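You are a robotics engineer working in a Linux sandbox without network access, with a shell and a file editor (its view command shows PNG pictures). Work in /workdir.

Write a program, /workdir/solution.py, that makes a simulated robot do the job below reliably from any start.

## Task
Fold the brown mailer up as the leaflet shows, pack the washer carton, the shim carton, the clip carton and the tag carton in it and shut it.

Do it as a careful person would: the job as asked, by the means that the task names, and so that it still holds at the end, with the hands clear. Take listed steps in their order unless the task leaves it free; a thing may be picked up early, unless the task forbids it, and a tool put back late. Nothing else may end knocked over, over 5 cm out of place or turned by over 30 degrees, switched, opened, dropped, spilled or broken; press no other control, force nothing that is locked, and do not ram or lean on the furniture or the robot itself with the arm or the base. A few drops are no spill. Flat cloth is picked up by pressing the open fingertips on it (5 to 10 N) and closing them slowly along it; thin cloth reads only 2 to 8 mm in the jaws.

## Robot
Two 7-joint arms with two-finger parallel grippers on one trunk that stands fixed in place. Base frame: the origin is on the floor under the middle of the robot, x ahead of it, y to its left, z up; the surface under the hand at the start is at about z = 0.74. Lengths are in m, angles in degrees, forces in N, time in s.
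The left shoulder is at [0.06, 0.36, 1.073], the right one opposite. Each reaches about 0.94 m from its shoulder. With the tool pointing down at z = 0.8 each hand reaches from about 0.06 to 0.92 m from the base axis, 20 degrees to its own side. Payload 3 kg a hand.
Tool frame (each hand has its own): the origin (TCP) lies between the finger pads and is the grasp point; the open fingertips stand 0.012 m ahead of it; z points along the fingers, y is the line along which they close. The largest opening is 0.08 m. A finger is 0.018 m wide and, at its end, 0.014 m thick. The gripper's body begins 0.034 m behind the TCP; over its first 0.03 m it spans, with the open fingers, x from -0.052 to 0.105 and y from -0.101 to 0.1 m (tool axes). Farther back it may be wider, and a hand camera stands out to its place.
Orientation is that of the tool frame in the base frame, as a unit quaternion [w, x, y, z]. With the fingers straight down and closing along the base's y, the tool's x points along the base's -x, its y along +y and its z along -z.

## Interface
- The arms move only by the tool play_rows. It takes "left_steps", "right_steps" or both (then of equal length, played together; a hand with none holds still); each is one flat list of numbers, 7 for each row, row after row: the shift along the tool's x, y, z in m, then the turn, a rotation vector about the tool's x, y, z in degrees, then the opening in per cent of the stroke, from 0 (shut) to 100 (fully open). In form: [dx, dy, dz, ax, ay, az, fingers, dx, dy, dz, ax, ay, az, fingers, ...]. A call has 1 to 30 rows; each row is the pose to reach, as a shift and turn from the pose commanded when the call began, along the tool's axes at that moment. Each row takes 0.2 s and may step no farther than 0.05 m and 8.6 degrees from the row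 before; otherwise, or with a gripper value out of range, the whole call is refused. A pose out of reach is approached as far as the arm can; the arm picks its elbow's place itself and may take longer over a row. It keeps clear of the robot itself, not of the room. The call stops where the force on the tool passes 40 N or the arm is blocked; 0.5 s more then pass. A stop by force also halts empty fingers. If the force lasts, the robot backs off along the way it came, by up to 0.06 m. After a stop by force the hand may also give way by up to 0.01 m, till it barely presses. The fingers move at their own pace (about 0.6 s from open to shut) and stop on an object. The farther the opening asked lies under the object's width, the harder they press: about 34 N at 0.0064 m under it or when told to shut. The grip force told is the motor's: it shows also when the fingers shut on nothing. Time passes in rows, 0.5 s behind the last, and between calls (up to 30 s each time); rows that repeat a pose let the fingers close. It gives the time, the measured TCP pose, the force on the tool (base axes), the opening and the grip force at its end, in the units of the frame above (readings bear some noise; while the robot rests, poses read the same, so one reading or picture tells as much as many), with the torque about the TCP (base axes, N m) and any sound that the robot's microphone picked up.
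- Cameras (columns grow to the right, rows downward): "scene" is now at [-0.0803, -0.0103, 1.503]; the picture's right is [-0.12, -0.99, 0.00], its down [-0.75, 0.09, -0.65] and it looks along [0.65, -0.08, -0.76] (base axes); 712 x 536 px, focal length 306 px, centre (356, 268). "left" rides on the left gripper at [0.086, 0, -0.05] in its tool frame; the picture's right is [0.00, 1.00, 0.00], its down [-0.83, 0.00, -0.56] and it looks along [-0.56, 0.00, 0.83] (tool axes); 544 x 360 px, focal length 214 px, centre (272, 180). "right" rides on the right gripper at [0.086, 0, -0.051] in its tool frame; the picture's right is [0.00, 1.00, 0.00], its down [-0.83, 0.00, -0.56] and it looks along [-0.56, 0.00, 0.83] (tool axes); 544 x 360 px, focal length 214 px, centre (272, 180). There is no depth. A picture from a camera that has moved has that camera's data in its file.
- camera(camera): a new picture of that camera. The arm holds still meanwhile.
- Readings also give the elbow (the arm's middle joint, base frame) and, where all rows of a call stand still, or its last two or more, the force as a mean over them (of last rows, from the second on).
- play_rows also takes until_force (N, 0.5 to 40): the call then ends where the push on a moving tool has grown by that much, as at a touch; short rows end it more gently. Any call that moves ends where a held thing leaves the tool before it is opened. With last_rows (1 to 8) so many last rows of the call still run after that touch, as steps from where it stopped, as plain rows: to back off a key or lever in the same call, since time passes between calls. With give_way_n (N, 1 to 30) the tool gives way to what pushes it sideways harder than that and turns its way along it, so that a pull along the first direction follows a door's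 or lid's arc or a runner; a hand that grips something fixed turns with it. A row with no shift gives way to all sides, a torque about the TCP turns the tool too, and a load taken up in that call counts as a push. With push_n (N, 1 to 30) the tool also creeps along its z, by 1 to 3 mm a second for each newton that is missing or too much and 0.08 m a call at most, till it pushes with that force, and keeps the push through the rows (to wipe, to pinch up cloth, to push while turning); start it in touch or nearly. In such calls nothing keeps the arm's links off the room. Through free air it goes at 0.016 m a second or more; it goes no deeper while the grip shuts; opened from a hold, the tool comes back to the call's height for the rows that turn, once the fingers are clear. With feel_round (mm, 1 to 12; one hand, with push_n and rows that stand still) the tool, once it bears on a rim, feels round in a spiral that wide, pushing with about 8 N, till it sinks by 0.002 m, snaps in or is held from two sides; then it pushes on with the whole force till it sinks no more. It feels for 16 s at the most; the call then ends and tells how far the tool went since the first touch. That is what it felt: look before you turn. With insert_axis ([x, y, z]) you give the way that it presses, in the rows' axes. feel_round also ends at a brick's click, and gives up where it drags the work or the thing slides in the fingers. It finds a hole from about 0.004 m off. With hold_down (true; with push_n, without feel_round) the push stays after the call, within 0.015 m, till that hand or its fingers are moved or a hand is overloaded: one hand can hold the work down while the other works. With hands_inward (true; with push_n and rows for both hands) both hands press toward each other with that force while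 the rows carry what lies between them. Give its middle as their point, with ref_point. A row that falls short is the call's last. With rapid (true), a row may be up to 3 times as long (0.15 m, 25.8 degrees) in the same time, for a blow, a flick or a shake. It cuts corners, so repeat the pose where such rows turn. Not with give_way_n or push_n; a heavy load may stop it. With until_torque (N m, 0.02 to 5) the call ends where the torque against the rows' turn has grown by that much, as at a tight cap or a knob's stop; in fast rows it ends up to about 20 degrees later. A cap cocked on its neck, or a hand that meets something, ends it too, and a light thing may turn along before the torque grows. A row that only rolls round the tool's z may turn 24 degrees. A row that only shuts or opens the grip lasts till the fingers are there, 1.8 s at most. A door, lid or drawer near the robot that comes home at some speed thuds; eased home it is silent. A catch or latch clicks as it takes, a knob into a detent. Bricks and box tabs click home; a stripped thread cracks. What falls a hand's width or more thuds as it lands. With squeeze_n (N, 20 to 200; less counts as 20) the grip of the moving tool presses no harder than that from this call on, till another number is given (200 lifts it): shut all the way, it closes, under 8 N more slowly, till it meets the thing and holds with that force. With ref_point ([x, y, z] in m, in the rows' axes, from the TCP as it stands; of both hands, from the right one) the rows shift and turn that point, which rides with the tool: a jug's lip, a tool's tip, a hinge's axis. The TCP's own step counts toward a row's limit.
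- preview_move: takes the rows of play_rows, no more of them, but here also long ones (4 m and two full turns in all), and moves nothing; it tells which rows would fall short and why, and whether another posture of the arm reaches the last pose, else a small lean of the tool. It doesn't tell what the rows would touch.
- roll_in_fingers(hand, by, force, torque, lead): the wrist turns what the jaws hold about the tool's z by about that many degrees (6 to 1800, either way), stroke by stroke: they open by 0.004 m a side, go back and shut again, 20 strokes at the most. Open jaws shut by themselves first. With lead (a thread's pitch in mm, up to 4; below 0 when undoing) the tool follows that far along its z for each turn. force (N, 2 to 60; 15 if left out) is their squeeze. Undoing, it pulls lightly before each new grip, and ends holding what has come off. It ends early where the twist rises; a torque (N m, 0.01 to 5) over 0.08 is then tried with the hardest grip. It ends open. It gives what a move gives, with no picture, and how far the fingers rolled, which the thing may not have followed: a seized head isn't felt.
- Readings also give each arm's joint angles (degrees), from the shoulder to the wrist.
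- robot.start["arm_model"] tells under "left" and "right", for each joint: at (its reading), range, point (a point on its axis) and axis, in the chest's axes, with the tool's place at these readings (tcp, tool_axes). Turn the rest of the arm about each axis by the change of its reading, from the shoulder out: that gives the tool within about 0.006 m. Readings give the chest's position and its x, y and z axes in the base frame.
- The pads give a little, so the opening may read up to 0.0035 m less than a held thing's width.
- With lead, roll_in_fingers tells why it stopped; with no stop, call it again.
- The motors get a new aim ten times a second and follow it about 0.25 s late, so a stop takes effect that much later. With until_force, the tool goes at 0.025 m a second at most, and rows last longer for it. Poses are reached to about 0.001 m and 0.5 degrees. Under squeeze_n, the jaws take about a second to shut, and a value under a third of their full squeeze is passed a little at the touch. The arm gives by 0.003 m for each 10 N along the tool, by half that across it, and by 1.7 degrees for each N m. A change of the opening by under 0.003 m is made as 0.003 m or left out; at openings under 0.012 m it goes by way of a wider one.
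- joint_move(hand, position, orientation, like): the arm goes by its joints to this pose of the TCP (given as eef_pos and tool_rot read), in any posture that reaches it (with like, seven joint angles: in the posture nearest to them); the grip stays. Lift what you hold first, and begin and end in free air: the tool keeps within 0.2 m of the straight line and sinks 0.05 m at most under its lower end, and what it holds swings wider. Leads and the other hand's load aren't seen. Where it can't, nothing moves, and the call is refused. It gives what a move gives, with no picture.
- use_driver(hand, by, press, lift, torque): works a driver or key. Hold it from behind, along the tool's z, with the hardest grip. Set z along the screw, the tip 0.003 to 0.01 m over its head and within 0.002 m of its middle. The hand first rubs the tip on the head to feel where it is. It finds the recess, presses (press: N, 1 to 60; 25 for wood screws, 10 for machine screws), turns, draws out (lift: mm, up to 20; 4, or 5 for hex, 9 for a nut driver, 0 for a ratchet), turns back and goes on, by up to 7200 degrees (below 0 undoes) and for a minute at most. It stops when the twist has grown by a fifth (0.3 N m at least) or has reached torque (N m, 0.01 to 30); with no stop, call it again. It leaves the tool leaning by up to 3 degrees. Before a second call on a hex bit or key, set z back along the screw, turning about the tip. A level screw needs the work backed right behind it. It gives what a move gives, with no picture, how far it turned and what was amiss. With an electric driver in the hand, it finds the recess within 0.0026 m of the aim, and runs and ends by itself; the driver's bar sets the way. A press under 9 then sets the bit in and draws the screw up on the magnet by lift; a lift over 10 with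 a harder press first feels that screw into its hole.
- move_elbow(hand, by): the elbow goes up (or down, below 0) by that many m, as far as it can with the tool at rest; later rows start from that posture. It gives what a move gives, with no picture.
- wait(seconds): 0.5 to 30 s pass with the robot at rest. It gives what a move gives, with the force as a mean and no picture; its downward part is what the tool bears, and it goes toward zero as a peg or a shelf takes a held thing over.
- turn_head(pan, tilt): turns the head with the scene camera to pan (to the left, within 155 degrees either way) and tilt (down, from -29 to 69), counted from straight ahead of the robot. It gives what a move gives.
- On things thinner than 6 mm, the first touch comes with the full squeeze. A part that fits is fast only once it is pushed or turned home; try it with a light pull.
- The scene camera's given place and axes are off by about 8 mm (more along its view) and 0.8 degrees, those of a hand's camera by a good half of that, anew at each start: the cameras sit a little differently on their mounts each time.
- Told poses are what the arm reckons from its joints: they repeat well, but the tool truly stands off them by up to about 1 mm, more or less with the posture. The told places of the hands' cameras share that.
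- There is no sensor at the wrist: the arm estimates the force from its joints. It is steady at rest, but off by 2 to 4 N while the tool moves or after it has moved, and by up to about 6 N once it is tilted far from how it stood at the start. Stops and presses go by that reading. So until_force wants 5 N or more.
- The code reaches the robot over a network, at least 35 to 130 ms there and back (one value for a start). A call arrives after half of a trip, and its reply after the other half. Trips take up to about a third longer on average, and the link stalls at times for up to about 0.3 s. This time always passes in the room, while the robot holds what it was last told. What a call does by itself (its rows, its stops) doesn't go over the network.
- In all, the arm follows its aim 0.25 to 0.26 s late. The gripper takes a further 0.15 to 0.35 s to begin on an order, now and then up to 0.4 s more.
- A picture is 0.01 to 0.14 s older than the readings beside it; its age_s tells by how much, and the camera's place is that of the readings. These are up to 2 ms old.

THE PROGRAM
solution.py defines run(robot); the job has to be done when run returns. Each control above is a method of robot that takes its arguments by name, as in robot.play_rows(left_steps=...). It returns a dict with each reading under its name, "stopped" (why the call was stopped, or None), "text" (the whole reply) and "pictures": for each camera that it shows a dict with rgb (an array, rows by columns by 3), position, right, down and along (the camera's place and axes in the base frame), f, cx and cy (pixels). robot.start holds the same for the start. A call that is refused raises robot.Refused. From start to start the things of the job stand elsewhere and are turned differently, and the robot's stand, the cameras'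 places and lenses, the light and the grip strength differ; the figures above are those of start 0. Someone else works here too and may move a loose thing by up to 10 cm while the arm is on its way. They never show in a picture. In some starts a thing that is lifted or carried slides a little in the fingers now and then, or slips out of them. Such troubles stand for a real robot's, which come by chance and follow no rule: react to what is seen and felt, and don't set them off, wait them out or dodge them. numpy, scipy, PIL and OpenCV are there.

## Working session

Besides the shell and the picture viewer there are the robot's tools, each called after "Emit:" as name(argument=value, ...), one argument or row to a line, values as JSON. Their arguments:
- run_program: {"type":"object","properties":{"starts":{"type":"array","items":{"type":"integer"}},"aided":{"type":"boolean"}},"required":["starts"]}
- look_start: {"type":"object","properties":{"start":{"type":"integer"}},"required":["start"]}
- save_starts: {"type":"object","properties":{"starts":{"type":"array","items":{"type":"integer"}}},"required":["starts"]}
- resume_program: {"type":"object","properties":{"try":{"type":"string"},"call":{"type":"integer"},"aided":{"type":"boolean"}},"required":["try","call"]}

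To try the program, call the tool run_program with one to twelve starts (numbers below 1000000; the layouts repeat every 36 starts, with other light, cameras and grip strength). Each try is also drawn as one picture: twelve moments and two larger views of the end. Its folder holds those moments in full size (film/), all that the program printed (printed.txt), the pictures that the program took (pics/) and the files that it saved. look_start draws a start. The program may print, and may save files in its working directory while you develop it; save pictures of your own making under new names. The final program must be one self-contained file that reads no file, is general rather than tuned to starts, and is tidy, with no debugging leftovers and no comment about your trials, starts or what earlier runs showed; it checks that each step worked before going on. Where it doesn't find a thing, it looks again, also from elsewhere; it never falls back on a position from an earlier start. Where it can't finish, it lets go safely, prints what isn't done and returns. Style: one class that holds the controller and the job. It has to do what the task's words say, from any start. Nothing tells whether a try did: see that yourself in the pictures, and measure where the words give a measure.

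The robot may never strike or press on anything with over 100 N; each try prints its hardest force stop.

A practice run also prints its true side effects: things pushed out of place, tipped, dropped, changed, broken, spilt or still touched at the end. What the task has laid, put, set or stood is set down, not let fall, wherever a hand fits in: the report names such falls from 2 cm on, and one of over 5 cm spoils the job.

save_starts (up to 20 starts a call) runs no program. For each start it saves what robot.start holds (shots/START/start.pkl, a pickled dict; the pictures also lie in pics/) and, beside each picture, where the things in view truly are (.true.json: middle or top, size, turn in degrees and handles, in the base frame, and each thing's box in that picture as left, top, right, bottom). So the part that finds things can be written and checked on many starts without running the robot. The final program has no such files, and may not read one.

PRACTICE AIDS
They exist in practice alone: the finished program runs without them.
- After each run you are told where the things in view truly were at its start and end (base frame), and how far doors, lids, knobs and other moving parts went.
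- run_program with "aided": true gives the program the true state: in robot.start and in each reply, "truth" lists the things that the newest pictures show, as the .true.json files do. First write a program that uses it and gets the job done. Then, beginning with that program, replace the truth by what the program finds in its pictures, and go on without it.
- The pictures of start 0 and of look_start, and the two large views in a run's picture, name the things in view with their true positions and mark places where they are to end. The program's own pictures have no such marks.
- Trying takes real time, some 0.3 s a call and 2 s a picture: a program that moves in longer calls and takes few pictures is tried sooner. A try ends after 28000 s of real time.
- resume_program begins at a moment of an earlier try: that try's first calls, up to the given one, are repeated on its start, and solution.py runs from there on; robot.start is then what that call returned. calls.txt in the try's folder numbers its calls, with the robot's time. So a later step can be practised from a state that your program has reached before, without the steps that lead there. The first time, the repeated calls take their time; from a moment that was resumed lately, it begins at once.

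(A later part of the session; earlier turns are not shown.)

```bash
cd /workdir; cat src/f_fold.py
```

```text
    # ------------------------------------------------------------------ bringing the blank to the edge

    def corner_grip(self, side, back, clear, height):
        """Shut fingers standing in the inner corner between a side panel and an ear."""
        return self.at((side * (163.5 + clear), back * (69.5 + clear), height), -Z, -Y, 0)

    def slide_blank(self, origin, yaw):
        """Cages the flat blank by two opposite inner corners and slides it over the table."""
        lean = 1 if wrap(self.yaw + 90) + wrap(yaw + 90) < 0 else -1

        def both(clear, heights):
            return {side: self.corner_grip(side, side * lean, clear, heights[side]) for side in HAND}

        for side, pose in both(9, dict.fromkeys(HAND, 200)).items():
            self.swing(side, pose, "down")
        self.move(both(9, dict.fromkeys(HAND, 70)))
        self.confirm_place([self.look(hand) for hand in HAND.values()], 5)
        self.move(both(9, dict.fromkeys(HAND, 5)), step=18)
        self.move(both(9, dict.fromkeys(HAND, -2)), step=0.6, dwell=2)
        heights = {side: self.measured(side).p[2] - TIP[2] - TABLE + 0.8 for side in HAND}
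        if max(heights.values()) > 2.6:
            raise Setback("a finger landed on something beside the blank")
        self.move(both(9, heights), dwell=1)
        self.move(both(0, heights), step=2, dwell=1)
        start, start_yaw = self.origin, self.yaw
        ways = {side: [] for side in HAND}
        for share in np.linspace(0, 1, 13)[1:]:
            self.origin = start + share * (origin - start)
            self.yaw = start_yaw + share * wrap(yaw - start_yaw)
            for side, pose in both(0, heights).items():
                ways[side].append(pose)
        self.move(ways, step=7, twist=2.5, dwell=1)
        self.move(both(6, heights), step=3)
        self.move(both(6, dict.fromkeys(HAND, 150)))
        if self.locate([self.look(hand) for hand in HAND.values()]) > 15:
            raise Setback("the flat mailer did not follow the fingers")

    # ------------------------------------------------------------------ front wall

    def front_grip(self, angle, lift=0.0, gap=0.0, hold=None):
        """A hand pinching the front wall from its free edge, the wall standing at this angle."""
        side, u, d = hold or self.hold
        return self.at(np.array([u, -FLOOR, SKIN + lift]) + d * ray(180 - angle),
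                       ray(-angle), side * X, gap, TCP)

    def front_fork(self, angle, slant, depth, gap, over):
        """Open jaws slanted over the free edge of the front wall, which stands at this angle."""
        edge = np.array([-60, -FLOOR, SKIN]) + WALL * ray(180 - angle) - SKIN * ray(90 - angle)
        tip = edge + (gap / 2 - over) * ray(90 - slant) + depth * ray(-slant)
        return self.at(tip, ray(-slant), -X, gap)

    def fork_front(self):
        """Takes the front wall, which hangs over the table's edge, with the left hand."""
        self.rest(LEFT)
        ready = self.front_fork(0, 44, -28, 54, -12)
        self.swing(LEFT, shifted(ready, 130 * Z), "fork")
        self.move({LEFT: ready})
        self.confirm_place([self.look("right")], 8)
        self.move({LEFT: [self.front_fork(0, 48, depth, 54, over) for depth, over in ((-8, 10), (8, 10), (22, 8))]},
                  step=8)
        self.move({LEFT: self.front_fork(3, 24, 23, 50, 4)}, twist=5)
        self.move({LEFT: self.front_fork(10, 24, 24, 20, 3)}, step=10)
        hold = (LEFT, -60.0, 49.0)
        self.move({LEFT: [self.front_fork(18, 24, 25, 10, 1), self.front_grip(24, hold=hold)]}, step=5, dwell=4)
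        self.check_pinch(LEFT, "front wall")
        self.hold, self.fold["front"] = hold, 24.0
        self.locate([self.look("right")])

    def hold_front(self, side):
        """Has this hand pinch the raised front wall, and the other let go of it."""
        if self.hold and self.hold[0] == side:
            return
        if not self.hold:
            self.read_folds(self.size_up(), {"front": range(20, 100, 2)})
        angle, u = self.fold["front"], self.hold[1] + side * 128 if self.hold else side * 60.0
        self.swing(side, self.front_grip(angle, gap=32, hold=(side, side * 150, 190)), "wall")
        self.move({side: [self.front_grip(angle, gap=32, hold=(side, u, height)) for height in (110, 54)]}, step=20)
        self.jaws(side, 0)
        self.check_pinch(side, "front wall")
        self.let_go_front()
        self.hold = (side, u, 54.0)

    def let_go_front(self):
        if self.hold:
            (side, u, _), self.hold = self.hold, None
            self.jaws(side, 10)
            self.jaws(side, 28)
            self.move({side: [self.front_grip(self.fold["front"], gap=28, hold=(side, *spot))
                              for spot in ((u, 110), (side * 170, 190))]}, step=25)

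    def reseat_front(self):
        """Sets the held mailer down and takes the front wall anew, since it may have slid in the fingers."""
        side, u, _ = self.hold
        self.check_pinch(side, "front wall")
        with suppress(Setback):
            self.turn_front(self.fold["front"])
        self.jaws(side, 10)
        self.hold = (side, u, 52.0)
        self.move({side: self.front_grip(self.fold["front"], gap=10)}, step=5)
        self.jaws(side, 0)
        self.check_pinch(side, "front wall")

    def turn_front(self, end):
        angles = np.linspace(self.fold["front"], end, int(abs(end - self.fold["front"]) // 12) + 2)[1:]
        self.fold["front"] = end
        self.move({self.hold[0]: [self.front_grip(angle) for angle in angles]}, twist=6)

    def carry_to(self, x):
        """Slides the mailer by its held front wall to this distance from the robot."""
        self.origin, self.yaw = np.array([x, self.bench, TABLE]), -90.0
        self.move({self.hold[0]: self.front_grip(self.fold["front"])}, step=15, twist=5, dwell=1)

    # ------------------------------------------------------------------ back wall

    def wing_grip(self, floor, back, lid, gap, u=112.0):
        """The right hand at the flat right wing; the angles are those of the panels to the table."""
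        spot = np.array([u, -FLOOR, SKIN]) + 2 * FLOOR * ray(floor) + WALL * ray(back) + 42 * ray(lid)
        c, s = cos_sin(20)
        return self.at(spot, -c * X - s * ray(lid), ray(lid), gap, TCP)

    def raise_back(self):
        """Tips the blank over the table's edge to get hold of a wing, and lifts the back wall by it."""
        overhang, tilt = 45.0, 32.0
        back, lid = self.fold["back"], self.fold["back"] + self.fold["lid"]

        def tipped(pose, angle):
            c, s = cos_sin(angle)
            return shifted(pose, self.axes @ np.array([0, overhang * (1 - c), -overhang * s]))

        def beside_wing(u):
            return tipped(self.wing_grip(tilt, tilt + back, tilt + lid, 64, u), tilt)

        self.carry_to(self.edge + FLOOR - overhang)
        self.locate([self.look("right")])
        self.swing(RIGHT, shifted(beside_wing(215), 86 * Z), "flap")
        self.move({LEFT: [tipped(self.front_grip(80), angle) for angle in (10, 20, tilt)], RIGHT: beside_wing(190)},
                  dwell=1)
        self.move({RIGHT: beside_wing(112)}, step=20)
        self.jaws(RIGHT, 0)
        self.check_pinch(RIGHT, "lid wing")
        self.fold["back"] = 60.0
        stages = [np.maximum(stage, stage[0] + np.array([0, back, lid]))
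                  for stage in ((15, 40, 40), (0, 60, 60), (0, 90, 85), (0, 110, 85), (0, 128, 85))]
        self.move({LEFT: [tipped(self.front_grip(76), stage[0]) for stage in stages],
                   RIGHT: [tipped(self.wing_grip(*stage, 0), stage[0]) for stage in stages]},
                  step=8, twist=4)
        self.fold["front"] = 76

    def crease_back(self, depth=160):
        """Presses the back wall far over by the held wing, so that it springs back to upright."""
        self.move({LEFT: self.front_grip(66), RIGHT: self.wing_grip(0, 136, 85, 0)}, step=4, twist=4)
        self.fold["front"] = 66
        asked = 136.0
        for _ in range(40):
            _, v, w = self.local(self.measured(RIGHT).p) - 42 * ray(85)
            if np.degrees(np.arctan2(w - SKIN, v - FLOOR)) >= depth:
                break
            push = self.force(RIGHT)[2]
            if push < 24:
                asked = min(depth + 10, asked + (3 if push < 16 else 1.5))
            self.move({RIGHT: self.wing_grip(0, asked, 85, 0)}, step=2, dwell=2)
        self.wait(6)
        self.move({RIGHT: [self.wing_grip(0, *angles, 0) for angles in ((135, 88), (115, 100), (104, 106))]},
                  step=10, twist=4, dwell=15)
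        self.move({RIGHT: self.wing_grip(0, 93, 80, 0)}, step=10, twist=4, dwell=1)
        self.jaws(RIGHT, 48)
        self.move({RIGHT: self.wing_grip(0, 93, 80, 48, u=220)}, step=20)
        self.fold.update({"back": 89.0, "lid": -18.0, "back ear+": -35.0, "back ear-": -35.0})

    # ------------------------------------------------------------------ ears and side walls

    def flank(self, side, u, v, w, gap):
        """A hand reaching in from one side, nearly level, its jaws closing along v."""
        return self.at((side * u, v, w), inward(side, 72), Z, gap)

    def fold_ear(self, side, end):
        """Sweeps an ear in and squeezes it against its wall; end is +1 at the back, -1 in front."""
        def pose(u, inner, gap, w=40):
            return self.flank(side, u, end * (inner + gap / 2), w, gap)

        behind = 119 if end > 0 else 99
        self.move({side: [pose(180, behind, 50, 80), pose(165, behind, 50), pose(126, behind, 50)]})
        sweep = []
        for angle in (-30, 0, 25, 45, 60, 75, 90):
            c, s = cos_sin(angle)
            inner = FLOOR - 42 * s + SKIN * c + 14
            gap = 50 if angle < 50 else max(62 - inner + (90 - angle) / 3, 20)
            sweep.append(pose(95 + 42 * c + SKIN * s + 2 * (angle > 0), inner, gap))
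        self.move({side: sweep}, step=10)
        self.move({side: [pose(97, 31, 37), pose(70, 31, 37)]}, step=8, dwell=1)
        self.move({side: pose(70, 44, 17)}, step=3, dwell=3)
        self.wait(5)
        self.move({side: [pose(70, 31, 32), pose(125, 31, 32), pose(170, 31, 32, 70)]}, step=12)
        self.fold[part("back ear" if end > 0 else "front ear", side)] = 90.0

    def raise_side(self, side):
        """Lifts the mailer a little, hooks a finger under the side panel and bends it upright."""
        def hook(u, v, w):
            return self.at((side * u, v, w), inward(side, 50), Z, 60, np.array([9, 0, 12]))

        def arc(angle):
            c, s = cos_sin(angle)
            return hook(98 + 115 * c, -81 + angle / 6, 115 * s)

        self.move({-side: self.front_grip(90, lift=30), side: hook(255, -81, 60)}, step=20)
        self.move({side: [hook(245, -81, 17), hook(213, -81, 17)]}, step=15)
        self.check_pinch(-side, "front wall")
        self.move({-side: [self.front_grip(90, lift) for lift in (20, 0, 0)],
                   side: [arc(angle) for angle in (15, 25, 35)]}, step=10)
        self.move({side: [arc(angle) for angle in (45, 55, 65, 75, 82, 88)]}, step=12, dwell=8)
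        self.move({side: [arc(75), arc(60), hook(230, -67, 110)]})
        self.fold[part("side", side)] = 50.0

    def rolling_grip(self, side, u, w, tilt, gap):
        """A hand astride the side wall, given by the tip of its inner finger."""
        c, s = cos_sin(tilt)
        return self.at((side * (u + gap / 2 * c), 0, w - gap / 2 * s), inward(side, tilt), -Y, gap)

    def roll_side(self, side):
        """Pushes the side panel upright and rolls its lining over the ears."""
        if self.fold[part("lining", side)]:
            ways = [([(235, 150, 20, 55), (140, 140, 50, 80), (125, 89, 50, 80)], 25),
                    ([(89, 96, 50, 80), (69, 106, 50, 80), (50, 110, 50, 80), (49, 70, 20, 55)], 10)]
        else:
            ways = [([(235, 150, 20, 55), (235, 110, 20, 55), (215, 75, 20, 55)], 30),
                    ([(112 + 112 * c, 112 * s, 20, 55) for c, s in map(cos_sin, (45, 60, 75, 90))], 15),
                    ([(u, w, 20, 55) for u, w in ((92, 108), (72, 98), (57, 84), (49, 70))], 12)]
        for way, step in ways:
            self.move({side: [self.rolling_grip(side, *stage) for stage in way]}, step=step)
        self.fold.update({part(name, side): 90.0 for name in ("side", "rim", "lining")})

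    def lock_side(self, side):
        """Folds the lining down and works its tabs into the floor's slots. Tells whether both clicked."""
        middle = 94.5

        def astride(w, gap, tilt=0.0, out=0.0):
            return self.at((side * (middle + out), 0, w), inward(side, tilt), -Y, gap)

        way = ((49, 70, 20, 55), (55, 52, 10, 46), (62, 38, 3, 39), (64, 24, 0, 37))
        self.move({side: [self.rolling_grip(side, *stage) for stage in way]}, step=6)
        for _ in range(3):
            # Jaws that lean outward lift the lining as they shut, so that its tabs do not wedge on the floor.
            self.move({side: astride(25, 30, -10, -6.5)}, step=4, twist=4, dwell=3)
            unloaded = self.force(-side)
            self.move({side: astride(25, 0, -10, 1)}, step=2, dwell=5)
            self.move({side: astride(25, 0)}, twist=3, dwell=2)
            # Jaws that are off the wall's middle push the box sideways against the holding hand.
            middle -= np.clip((self.force(-side) - unloaded) @ self.axes @ (side * X) / 2.5, -4, 4)
            if self.measured(side).gap < 11:
                break
        for w in (18, 17, 18.5, 16, 17.5, 15):
            # Under the palm's press, shutting and opening the jaws sweeps the tabs over their slots.
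            self.move({side: astride(25, 14)}, step=3, dwell=3)
            self.move({side: astride(w, 14)}, step=2, dwell=2)
            self.move({side: astride(w, 0)}, dwell=5)
            self.move({side: astride(w - 2, 13)}, dwell=5)
            if self.sounds.count("click") >= 2:
                self.move({side: astride(12, 13)}, step=2, dwell=8)
                break
        self.move({side: astride(25, 13)}, step=3)
        self.jaws(side, 25)
        self.move({side: [astride(110, 25), astride(140, 25, out=90)]})
        return self.sounds.count("click") >= 2
```

```bash
cd /workdir; cat src/g_pack.py src/h_shut.py
```

```text
    # ------------------------------------------------------------------ cartons

    def nearer_hand(self, name):
        return min(HAND, key=lambda side: span(side, self.cartons[name].p))

    def cluttered(self, name):
        """The cells that something other than this carton and the flat blank stands on."""
        others = painted([cuboid(carton) for other, carton in self.cartons.items() if other != name])
        return others | (~self.free & (MAP[..., 0] > self.edge + 12) & (MAP[..., 1] < self.left - 12))

    def carton_pose(self, carton, grip, height, gap):
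        """The hand over a carton, its fingertips at this height above the table."""
        along = turn(Z, carton.yaw + grip.heading) @ X
        c, s = cos_sin(grip.tilt)
        R = frame(-c * Z - s * along, along)
        return Pose(carton.p + grip.offset * along + height * Z - R @ TIP, R, gap)

    def carton_grip(self, name, across, offset):
        """A grip with the carton's long (0) or short (1) measure between the jaws, leaning if it is far."""
        carton, side = self.cartons[name], self.nearer_hand(name)
        home = unit((SHOULDER * (1, -side, 0) - carton.p) * (1, 1, 0))
        heading = min((90 * (1 - across) + extra for extra in (0, 180)),
                      key=lambda angle: abs(wrap(carton.yaw + angle - 180)))
        along = turn(Z, carton.yaw + heading) @ X
        lack = max(0.0, span(side, carton.p + offset * along) - REACH)
        return Grip(side, heading, offset, min(lack / 3.0 / max(along @ home, 0.1), 90), carton.size[across])

    def under_hand(self, name, grip, length, width):
        """How many cluttered cells lie within these distances of the TCP, along the tool's x and y."""
        pose = self.carton_pose(self.cartons[name], grip, 0, 0)
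        corners = [pose.p + pose.R @ (a * length, b * width, 0) for a in (-1, 1) for b in (-1, 1)]
        return np.sum(painted([corners]) & self.cluttered(name))

    def grip_risk(self, name, grip):
        """How much the fingers, and less so the hand's body, would stand over other things."""
        zones = ((12, grip.width / 2 + 25, 10), (14, grip.width / 2 + 32, 1), (30, 105, 0.1))
        return (sum(weight * self.under_hand(name, grip, length, width) for length, width, weight in zones)
                + abs(grip.offset) / 5 + (grip.width > 40) + grip.tilt / 5 + 30 * max(0, grip.tilt - 28))

    def far(self, name):
        return span(self.nearer_hand(name), self.cartons[name].p) > REACH - 5

    def parking_place(self, name, barred, unwanted):
        """The nearest free place outside the barred cells and, if it can be, outside the unwanted."""
        carton, side = self.cartons[name], self.nearer_hand(name)
        cost = np.linalg.norm(MAP - carton.p, axis=2) + 1000 * widened(unwanted, 32, 20)
        cost += 2000 * widened(self.cluttered(name), 60, 48) + 3 * np.maximum(span(side, MAP) - REACH + 100, 0)
        cost[widened(barred | self.cluttered(name) | ~self.free, 36, 24)] = np.inf
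        cost[(side * (self.bench - MAP[..., 1]) < 0) | (span(side, MAP) > REACH - 15)] = np.inf
        if np.isinf(cost.min()):
            raise Setback(f"there is no room to set the {name} carton aside")
        return MAP[np.unravel_index(cost.argmin(), cost.shape)].copy()

    def travel(self, side, pose):
        """Takes an empty hand, fingers down, to a pose: over the cartons and round the open lid."""
        if self.locked and self.local(self.goal[side].p)[1] > FLOOR and np.linalg.norm(self.goal[side].p - pose.p) > 60:
            self.rest(side)
        self.lift_clear(side)
        self.swing(side, shifted(pose, max(0, TABLE + 235 - pose.p[2]) * Z), "down")
        self.move({side: pose}, step=40)

    def make_room(self, side, pose):
        """Slides the box along the table's edge if it stands where a hand or its forearm has to come down."""
        hand = painted([pose.p + np.array([(x, y, 0) for x in xs for y in (-half, half)]) @ pose.R.T
                        for xs, half in (((-32, 32), 102), ((-55, 108), 22))])
        ahead = unit((pose.p - SHOULDER * (1, -side, 1)) * (1, 1, 0))
        forearm = painted([[pose.p + along * ahead + side * bulge * np.cross(Z, ahead)
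                            for along in (-200, -30) for bulge in (-60, 155)]])

        def in_the_way(origin, yaw, margin):
            panels = dict(zip(PANELS, outlines(self.fold, origin, yaw)))
            return (side * (origin[1] - pose.p[1]) < 0 or np.any(painted(panels.values(), margin) & hand)
                    or np.any(painted([panels["lid"], panels["tuck"]], margin) & forearm))

        if not in_the_way(self.origin, self.yaw, 6):
            return
        for y in sorted(np.arange(self.bench - 220, self.left - 110, 10), key=lambda y: abs(y - self.origin[1])):
            place = np.array([self.edge + 90, y, TABLE])
            track = painted([[end + (v, u, 0) for end in (self.origin, place) for u in (-104, 104) for v in (-64, 64)]])
            if not in_the_way(place, -90, 18) and not np.any(track & self.cluttered(None)):
                return self.slide_box(place)
        raise Setback("the box is in the arm's way")

    def pick_up(self, name, grip, depth):
        """Grips a carton after a close look. Fails if it no longer lies as it was last seen."""
        side, carton, gap = grip.side, self.cartons[name], grip.width + 18
        if self.locked:
            self.make_room(side, self.carton_pose(carton, grip, 0, gap))
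        self.rest(-side)
        self.travel(side, self.carton_pose(carton, grip, carton.size[2] + 65, gap))
        view = self.look(HAND[side])
        share, seen = trace_carton(name, view, carton)
        if share < 0.65:
            if not self.note_carton(name, view):
                self.search_carton(name)
            return False
        self.cartons[name] = seen
        if np.linalg.norm(seen.p - carton.p) > 14 or seen.size[2] != carton.size[2]:
            return False
        self.move({side: self.carton_pose(seen, grip, seen.size[2] + 8, gap)})
        if self.move({side: self.carton_pose(seen, grip, seen.size[2] - depth, gap)}, step=5, until_force=9):
            self.move({side: shifted(self.goal[side], 75 * Z)})
        elif abs(self.jaws(side, 0, squeeze_n=20) - grip.width) < 4.5:
            return True
        else:
            self.release(side, gap)
        return False

    def release(self, side, gap):
        self.jaws(side, gap, squeeze_n=200)
        self.move({side: shifted(self.goal[side], 75 * Z)})

    def holds(self, grip):
        return abs(self.jaws(grip.side, 0) - grip.width) < 6

    def carry(self, name, grip, way, end):
        """Carries the held carton along a way, lowers it to its end and lets go.

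        Tells whether it arrived or slipped out. After any other setback it is taken back first.
        """
        side = grip.side
        way = [self.goal[side], *way]
        try:
            self.move({side: way}, twist=7, carrying=True)
            self.move({side: end}, step=5, carrying=True, until_force=9)
            if self.measured(side).p[2] > end.p[2] + 7:
                raise Blocked(f"the {name} carton met something on its way down")
            return self.holds(grip)
        except Setback:
            if not self.holds(grip):
                return False
            here = self.goal[side]
            passed = max(2, np.argmin([np.linalg.norm(pose.p - here.p) for pose in way]))
            self.move({side: [shifted(here, (way[passed].p[2] + 10 - here.p[2]) * Z), *way[passed - 1:0:-1]]},
                      twist=7, carrying=True)
            self.move({side: way[0]}, step=5, carrying=True, until_force=9)
            raise
        finally:
            self.cartons[name] = self.cartons[name]._replace(p=self.goal[side].p * (1, 1, 0) + TABLE * Z)
            self.release(side, grip.width + 6)

    def park(self, name, barred, unwanted):
        """Sets a carton down, square to the table, at a place where it is out of the way."""
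        grip = min((self.carton_grip(name, *way) for way in ((1, 0), (1, 15), (1, -15), (0, 0))),
                   key=lambda option: self.grip_risk(name, option))
        if grip.tilt > 34:
            raise Setback(f"the {name} carton lies out of reach")
        place = self.parking_place(name, barred, unwanted)
        if not self.pick_up(name, grip, 12.5):
            return
        carton = self.cartons[name]
        low = carton.size[2] - 12.5
        askew = wrap(carton.yaw + grip.heading - 180)
        if grip.heading % 180:
            askew -= 90 * np.sign(askew)
        parked = carton._replace(p=place, yaw=carton.yaw - askew)
        way = [self.carton_pose(spot, grip, low + 24, 0) for spot in (carton, parked)]
        if self.carry(name, grip, way, self.carton_pose(parked, grip, low + 0.5, 0)):
            self.cartons[name] = parked
        else:
            self.search_carton(name)

    def clear_away(self, barred, unwanted):
        """Parks the cartons that lie far off or on the barred cells, the farthest first."""
        for _ in range(14):
            astray = [name for name, carton in self.cartons.items()
                      if self.far(name) or np.any(painted([cuboid(carton)]) & barred)]
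            if not astray:
                return
            self.park(max(astray, key=lambda name: self.cartons[name].p[0]), barred, unwanted)
        raise Setback("the cartons cannot be cleared out of the way")

    def stow(self, name, grip, u, v):
        """Takes a carton round the open lid and lays it in the box, then looks where it lies."""
        self.rest(-grip.side)
        self.confirm_place([self.look("scene")], 9)
        if not self.pick_up(name, grip, 9):
            return
        carton, side = self.cartons[name], grip.side
        low = carton.size[2] - 9
        start = self.local(carton.p)

        def over(u, v, w, tilt=0.0):
            return self.at((u, v, w), inward(-np.sign(u), tilt), -Y, 0)

        wide = side * max(265, abs(start[0])) if start[1] > 30 else start[0]
        way = [self.carton_pose(carton, grip, low + 26, 0), over(wide, start[1], low + 26),
               over(wide, min(start[1], 0), low + 26), over(side * 205, -5, low + 28),
               over(side * 160, -5, low + 78), over(u, v, low + 78, 5)]
        # The hand's body stays above the walls; its lean keeps the outer finger off the side wall.
        try:
            self.carry(name, grip, way, over(u, v, max(25.5, low + 6), 5))
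        except Blocked:
            self.slot += 1
            raise
        self.search_carton(name)

    def boxed(self, name):
        return np.all(np.abs(self.local(self.cartons[name].p)[:2]) < (90, FLOOR))

    def lies_inside(self, name):
        """Whether a hand's camera, raised over the box, sees the carton's colour on the floor."""
        side = min(HAND, key=lambda side: np.linalg.norm(self.goal[side].p - self.origin))
        self.rest(-side)
        self.travel(side, self.at((side * 20, 5, 150), -Z, -Y, 60))
        view = self.look(HAND[side])
        self.move({side: self.at((side * 270, -10, 170), -Z, -Y, 60)}, step=45)
        with suppress(Setback):
            self.locate([view])
        spots = self.world([[(u, v, 21) for u in np.arange(-88, 88, 1.0)] for v in np.arange(-56, 56, 1.0)])
        tones = sample(view.tones, project(view, spots))
        beside_label = cv2.dilate(pale(tones).astype(np.uint8), np.ones((9, 9), np.uint8)) > 0
        return np.sum(coloured(tones, name) & beside_label) > 120 or np.sum(coloured(tones, name, 1.7)) > 250

    # ------------------------------------------------------------------ flaps and lid

    @property
    def lean(self):
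        """The lid's angle from +v: 90 upright, 180 shut."""
        return 90 + self.fold["lid"]

    def wall_grip(self, side, gap, w=30.0, out=0.0):
        return self.at((side * (94.5 + out), -30, w), -Z, -Y, gap)

    def hold_wall(self, side):
        """Steadies the box by one of its double side walls."""
        self.lift_clear(side)
        self.swing(side, self.wall_grip(side, 34, 230, 90), "down")
        self.move({side: [self.wall_grip(side, 34, 110), self.wall_grip(side, 34)]}, step=20)
        self.jaws(side, 0)
        self.check_pinch(side, "side wall", 7, 13)

    def leave_wall(self, side):
        self.jaws(side, 30)
        self.move({side: [self.wall_grip(side, 30, 100), self.wall_grip(side, 30, 140, 160)]}, step=25)

    def slide_box(self, place):
        """Draws the box by a side wall to a place, and turns it square to the table."""
        side = LEFT if place[1] > self.origin[1] else RIGHT
        self.rest(-side)
        self.hold_wall(side)
        self.origin, self.yaw = place, -90.0
        self.move({side: self.wall_grip(side, 0)}, step=10, twist=3, dwell=1)
        self.leave_wall(side)
        self.size_up()

    def fold_tuck(self, side):
        """Pinches the tuck flap from the side and bends it so far that it stays springy."""
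        c, s = cos_sin(25)

        def pose(angle, gap, out=0.0):
            along = ray(self.lean + angle)
            z = -side * c * X - s * along
            return self.at(on_lid(self.lean, side * 64, LID) + 36 * along - out * z, z, along, gap, TCP)

        now = self.fold["tuck"]
        self.lift_clear(side)
        self.swing(side, pose(now, 60, 90), "flap")
        self.move({side: [pose(now, 60, 60), pose(now, 60)]}, step=20)
        self.jaws(side, 0)
        self.check_pinch(side, "tuck flap")
        self.move({side: [pose(angle, 0) for angle in np.linspace(now, 115, 9)[1:]]}, twist=5, dwell=20)
        self.move({side: [pose(angle, 0) for angle in (100, 85, 70)]})
        self.jaws(side, 30)
        self.move({side: [pose(70, 30, 90), shifted(pose(70, 30, 90), self.axes @ (side * 70 * X))]}, step=25)
        self.fold["tuck"] = 65.0

    def fold_wing(self, side):
        """Sweeps a wing of the lid in and squeezes it against the lid, so that it springs back to square."""
        c, s = cos_sin(10)
        along = ray(self.lean)

        def pose(u, front, gap):
            return self.at(on_lid(self.lean, side * u, 50, front - gap / 2), -side * c * X - s * along, along, gap)

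        self.swing(side, pose(220, -20, 40), "flap")
        self.move({side: [pose(170, -28, 40), pose(125, -28, 40)]}, step=20)
        sweep = ((125, 15, 40), (121, 28, 44), (111, 37, 52), (99, 42, 56), (87, 43, 56), (72, 38, 50), (58, 28, 38))
        self.move({side: [pose(*stage) for stage in sweep]}, step=7, dwell=1)
        self.move({side: pose(58, 7.5, 9)}, step=3, dwell=3)
        self.wait(6)
        self.move({side: [pose(58, 24, 30), pose(125, 24, 30), pose(215, 24, 30)]}, step=12)
        self.fold[part("wing", side)] = 98.0

    def clamp(self, side):
        """Holds the box down by two fingertips on the outer edge of a side wall."""
        def pose(u, w):
            return self.at((side * u, 10, w), inward(side, 40), side * X, 60)

        self.lift_clear(side)
        self.swing(side, pose(180, 170), "clamp")
        self.move({side: [pose(150, 130), pose(100, 80), pose(100, 74)]}, step=20, dwell=2)
        unloaded = self.force(side)[2]
        for w in (66, 63, 61, 59, 57, 55):
            self.move({side: pose(100, w)}, step=4, dwell=2)
            if self.force(side)[2] - unloaded > 13:
                return
        raise Setback("the side wall was not felt under the clamping hand")

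    def stand_lid(self, side):
        """Pushes the lid past upright from behind, so that it then stands about upright."""
        def pose(lean, back=0.0, up=0.0):
            return self.at(on_lid(lean, side * 20, 104, -SKIN) + (0, 9 + back, up), -Z, -Y, 0)

        self.lift_clear(side)
        self.swing(side, pose(self.lean, 30, 110), "down")
        self.move({side: pose(self.lean, 30)}, step=25)
        self.move({side: [pose(lean) for lean in np.linspace(self.lean, 116, 6)]}, step=10, dwell=18)
        self.move({side: [pose(100), pose(85, 10), pose(85, 20, 100)]}, step=15)
        self.fold["lid"] = 5.0

    def shut_lid(self, side):
        """Takes lid and tuck flap in the fork of the open jaws, steers the flap in and presses the lid home."""
        gap = 40.0

        def pose(lean, slant, along, out=0.0, back=0.0):
            tip = on_lid(lean, -side * 20, along, -SKIN - back) + gap / 2 * ray(slant + 90) + out * ray(slant)
            return self.at(tip, -ray(slant), side * X, gap)

        def fork(lean, slant, tuck, **clearance):
            (c, s), (c_tuck, s_tuck) = cos_sin(lean - slant), cos_sin(tuck)
            return pose(lean, slant, LID - gap * s + (SKIN + (gap * c - SKIN) * c_tuck) / s_tuck, **clearance)

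        start = min(self.lean, 140)
        slant = min(start - 18, 105)
        self.swing(side, fork(start, slant, 90, out=110), "across")
        self.move({side: [fork(start, slant, 90, out=50, back=4), fork(start, slant, 90, out=10, back=4),
                          fork(start, slant, 95, back=1)]}, step=10)
        self.move({side: [fork(*stage) for stage in ((105, 82, 92), (120, 94, 92), (135, 104, 96))
                          if stage[0] > start + 3]}, step=10)
        self.move({side: [fork(*stage) for stage in ((141, 108, 106), (146, 110, 114), (151, 110, 114),
                                                     (156, 110, 113), (161, 110, 108))]}, step=4)
        self.move({side: [pose(*stage) for stage in ((165, 100, 76), (170, 90, 76), (175, 90, 74))]}, step=5)
        for lean, along in ((178, 72), (180, 70), (182, 70), (184, 70)):
            self.move({side: pose(lean, 90, along)}, step=4, dwell=2)
            if self.force(side)[2] > 22:
                break
        self.wait(6)
        self.move({side: pose(184, 90, 70, out=100)}, step=12)
        self.fold.update({"lid": 90.0, "tuck": 90.0})

    def is_shut(self):
        """Whether a close look from the side shows the lid down and the tuck flap inside."""
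        self.move({RIGHT: [self.flank(RIGHT, 200, -10, 100, STROKE), self.flank(RIGHT, 150, -10, 45, STROKE)]})
        views = [self.look("right")]
        self.move({RIGHT: self.flank(RIGHT, 225, 30, 170, STROKE)})
        if not 87 <= self.read_folds(views, {"lid": range(60, 94)}) <= 91:
            return False
        return all(self.edge_evidence(views, {**self.fold, "tuck": angle}, ["tuck"]) < 9 for angle in range(0, 50, 4))
```

```bash
cd /workdir; cat lk.py; cat lg.sh
```

```text
# notes
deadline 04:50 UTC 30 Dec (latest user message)
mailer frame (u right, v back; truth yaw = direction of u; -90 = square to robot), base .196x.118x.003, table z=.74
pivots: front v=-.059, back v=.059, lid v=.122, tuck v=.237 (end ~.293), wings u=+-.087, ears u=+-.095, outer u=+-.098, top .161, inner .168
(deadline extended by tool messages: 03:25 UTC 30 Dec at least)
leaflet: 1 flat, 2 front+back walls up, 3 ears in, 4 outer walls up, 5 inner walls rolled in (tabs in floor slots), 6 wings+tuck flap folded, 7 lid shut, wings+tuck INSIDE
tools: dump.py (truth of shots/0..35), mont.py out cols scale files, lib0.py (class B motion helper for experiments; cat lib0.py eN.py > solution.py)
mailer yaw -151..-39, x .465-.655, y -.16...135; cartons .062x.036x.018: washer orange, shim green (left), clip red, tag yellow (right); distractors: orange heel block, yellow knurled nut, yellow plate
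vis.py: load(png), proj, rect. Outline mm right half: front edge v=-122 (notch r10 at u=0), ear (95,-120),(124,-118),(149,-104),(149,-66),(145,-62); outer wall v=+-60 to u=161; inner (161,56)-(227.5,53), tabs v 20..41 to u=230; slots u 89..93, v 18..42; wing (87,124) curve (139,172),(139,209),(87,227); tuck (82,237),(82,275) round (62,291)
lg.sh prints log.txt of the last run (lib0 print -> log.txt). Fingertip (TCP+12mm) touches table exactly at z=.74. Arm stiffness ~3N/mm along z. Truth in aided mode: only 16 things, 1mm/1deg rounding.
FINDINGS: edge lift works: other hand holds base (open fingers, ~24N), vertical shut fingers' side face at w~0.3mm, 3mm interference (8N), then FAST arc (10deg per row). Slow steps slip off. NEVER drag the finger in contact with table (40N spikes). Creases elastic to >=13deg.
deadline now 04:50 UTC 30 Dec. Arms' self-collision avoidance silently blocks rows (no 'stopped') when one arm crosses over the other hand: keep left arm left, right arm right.
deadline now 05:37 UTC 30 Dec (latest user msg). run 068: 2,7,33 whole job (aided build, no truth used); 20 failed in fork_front
ctx 02:30 29 Dec: edge bias 0.6px exists but gives no gain; flank views err +-3mm (posture); widening fork clearance
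lock: full squeeze under palm press (run 071) locks first round
run 072: 23,9,21 ok; 16: left forearm bulge (130mm to -y) hit tuck flap when picking behind the box -> model in make_room
run 073: 12,26 ok; 16: carton moved by other person to x=974 (out of reach), travel from behind the lid knocked box off table; 34: no parking room in reach. PLAN: centre bench [-380,+360], zone |u|<300, far cartons first, never travel from behind the lid
ctx 03:50 29 Dec: centred bench, side strips, no hover locate, guarded descent (src_073 = before). park_sim.py checks parking offline
sh mk.sh x0 = final build (no dev). run 074: 57,70,39 physically ok (tuck check false alarm fixed), 52 glare -> trace_carton
run 075 (first unaided, final build): 100,101 report shut
run 076 (aided dev, listed carton order, slots v 8/-26): 108,109,112,113,114,116,118,119
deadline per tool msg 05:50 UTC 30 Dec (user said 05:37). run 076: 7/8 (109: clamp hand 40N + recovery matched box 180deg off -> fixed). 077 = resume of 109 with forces
import glob,re,sys,numpy as np
R=[]
for r in sorted(sum((glob.glob(f'runs/{p}*') for p in sys.argv[1:]),[])):
    try: L=open(r+'/log.txt').read().split('\n')
    except Exception: continue
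    rows=[]; seen=set(); pre=None
    for l in L:
        m=re.match(r'\s+#\d+ \[(.*?)\] tab u(\S+) w(\S+) tip\[(.*?)\] g(\S+) F\[(.*?)\] G(\S+) H\[(.*?)\]',l)
        if m: rows.append([eval('['+x+']') for x in m.groups()])
        m=re.match(r'\d+ #\d+ raise_side\[(-?1)\].*hold\[(.*?)\] \| m\[(.*?)\] (\S+) t(\d+)',l)
        if m: pre=m.groups(); rows=[]
        m=re.match(r'\d+ #\d+ lock_side\[(-?1)\]->(\w+)',l); sb='Setback' in l and 'lock_side' in l
        if (m or sb) and pre and pre[0] not in seen:
            s=int(pre[0]); seen.add(pre[0]); mm=eval('['+pre[2]+']')
            k=next((i for i,x in enumerate(rows) if i>2 and x[4][0]>12.5 and x[5+1][0]<12),None)
            if k is None: k=len(rows)-1
            n=sum(1 for x in rows[k:] if x[4][0]<12 or x[6][0]>15)
            R.append((s*mm[0],r[5:],s,mm,pre[4],s*rows[3][7][0],rows[3][6][0],k,rows[k][1][0],rows[k][4][0],n,m.group(2) if m else 'STOP'))
for x in sorted(R,key=lambda x:x[8]): print(x[1][:3],x[1][9:],'s%d'%x[2],'m',x[3],'H',x[5],'G',round(x[6]),'k',x[7],'tab',x[8],'g',x[9],'n',x[10],x[11] if x[11]!='True' else '')
# lg.sh [width] [n runs]
for D in $(ls -d /workdir/runs/* | tail -${2:-1}); do echo "== $(basename $D) $(tail -1 $D/calls.txt)"; cat $D/log.txt 2>/dev/null | cut -c1-${1:-220}; done
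```

```bash
cd /workdir; grep -n -i -E "lock|roll|raise_side|side_wall" runs/088_start140/printed.txt | cut -c1-260 | head -70
```

```text
(no output)
```

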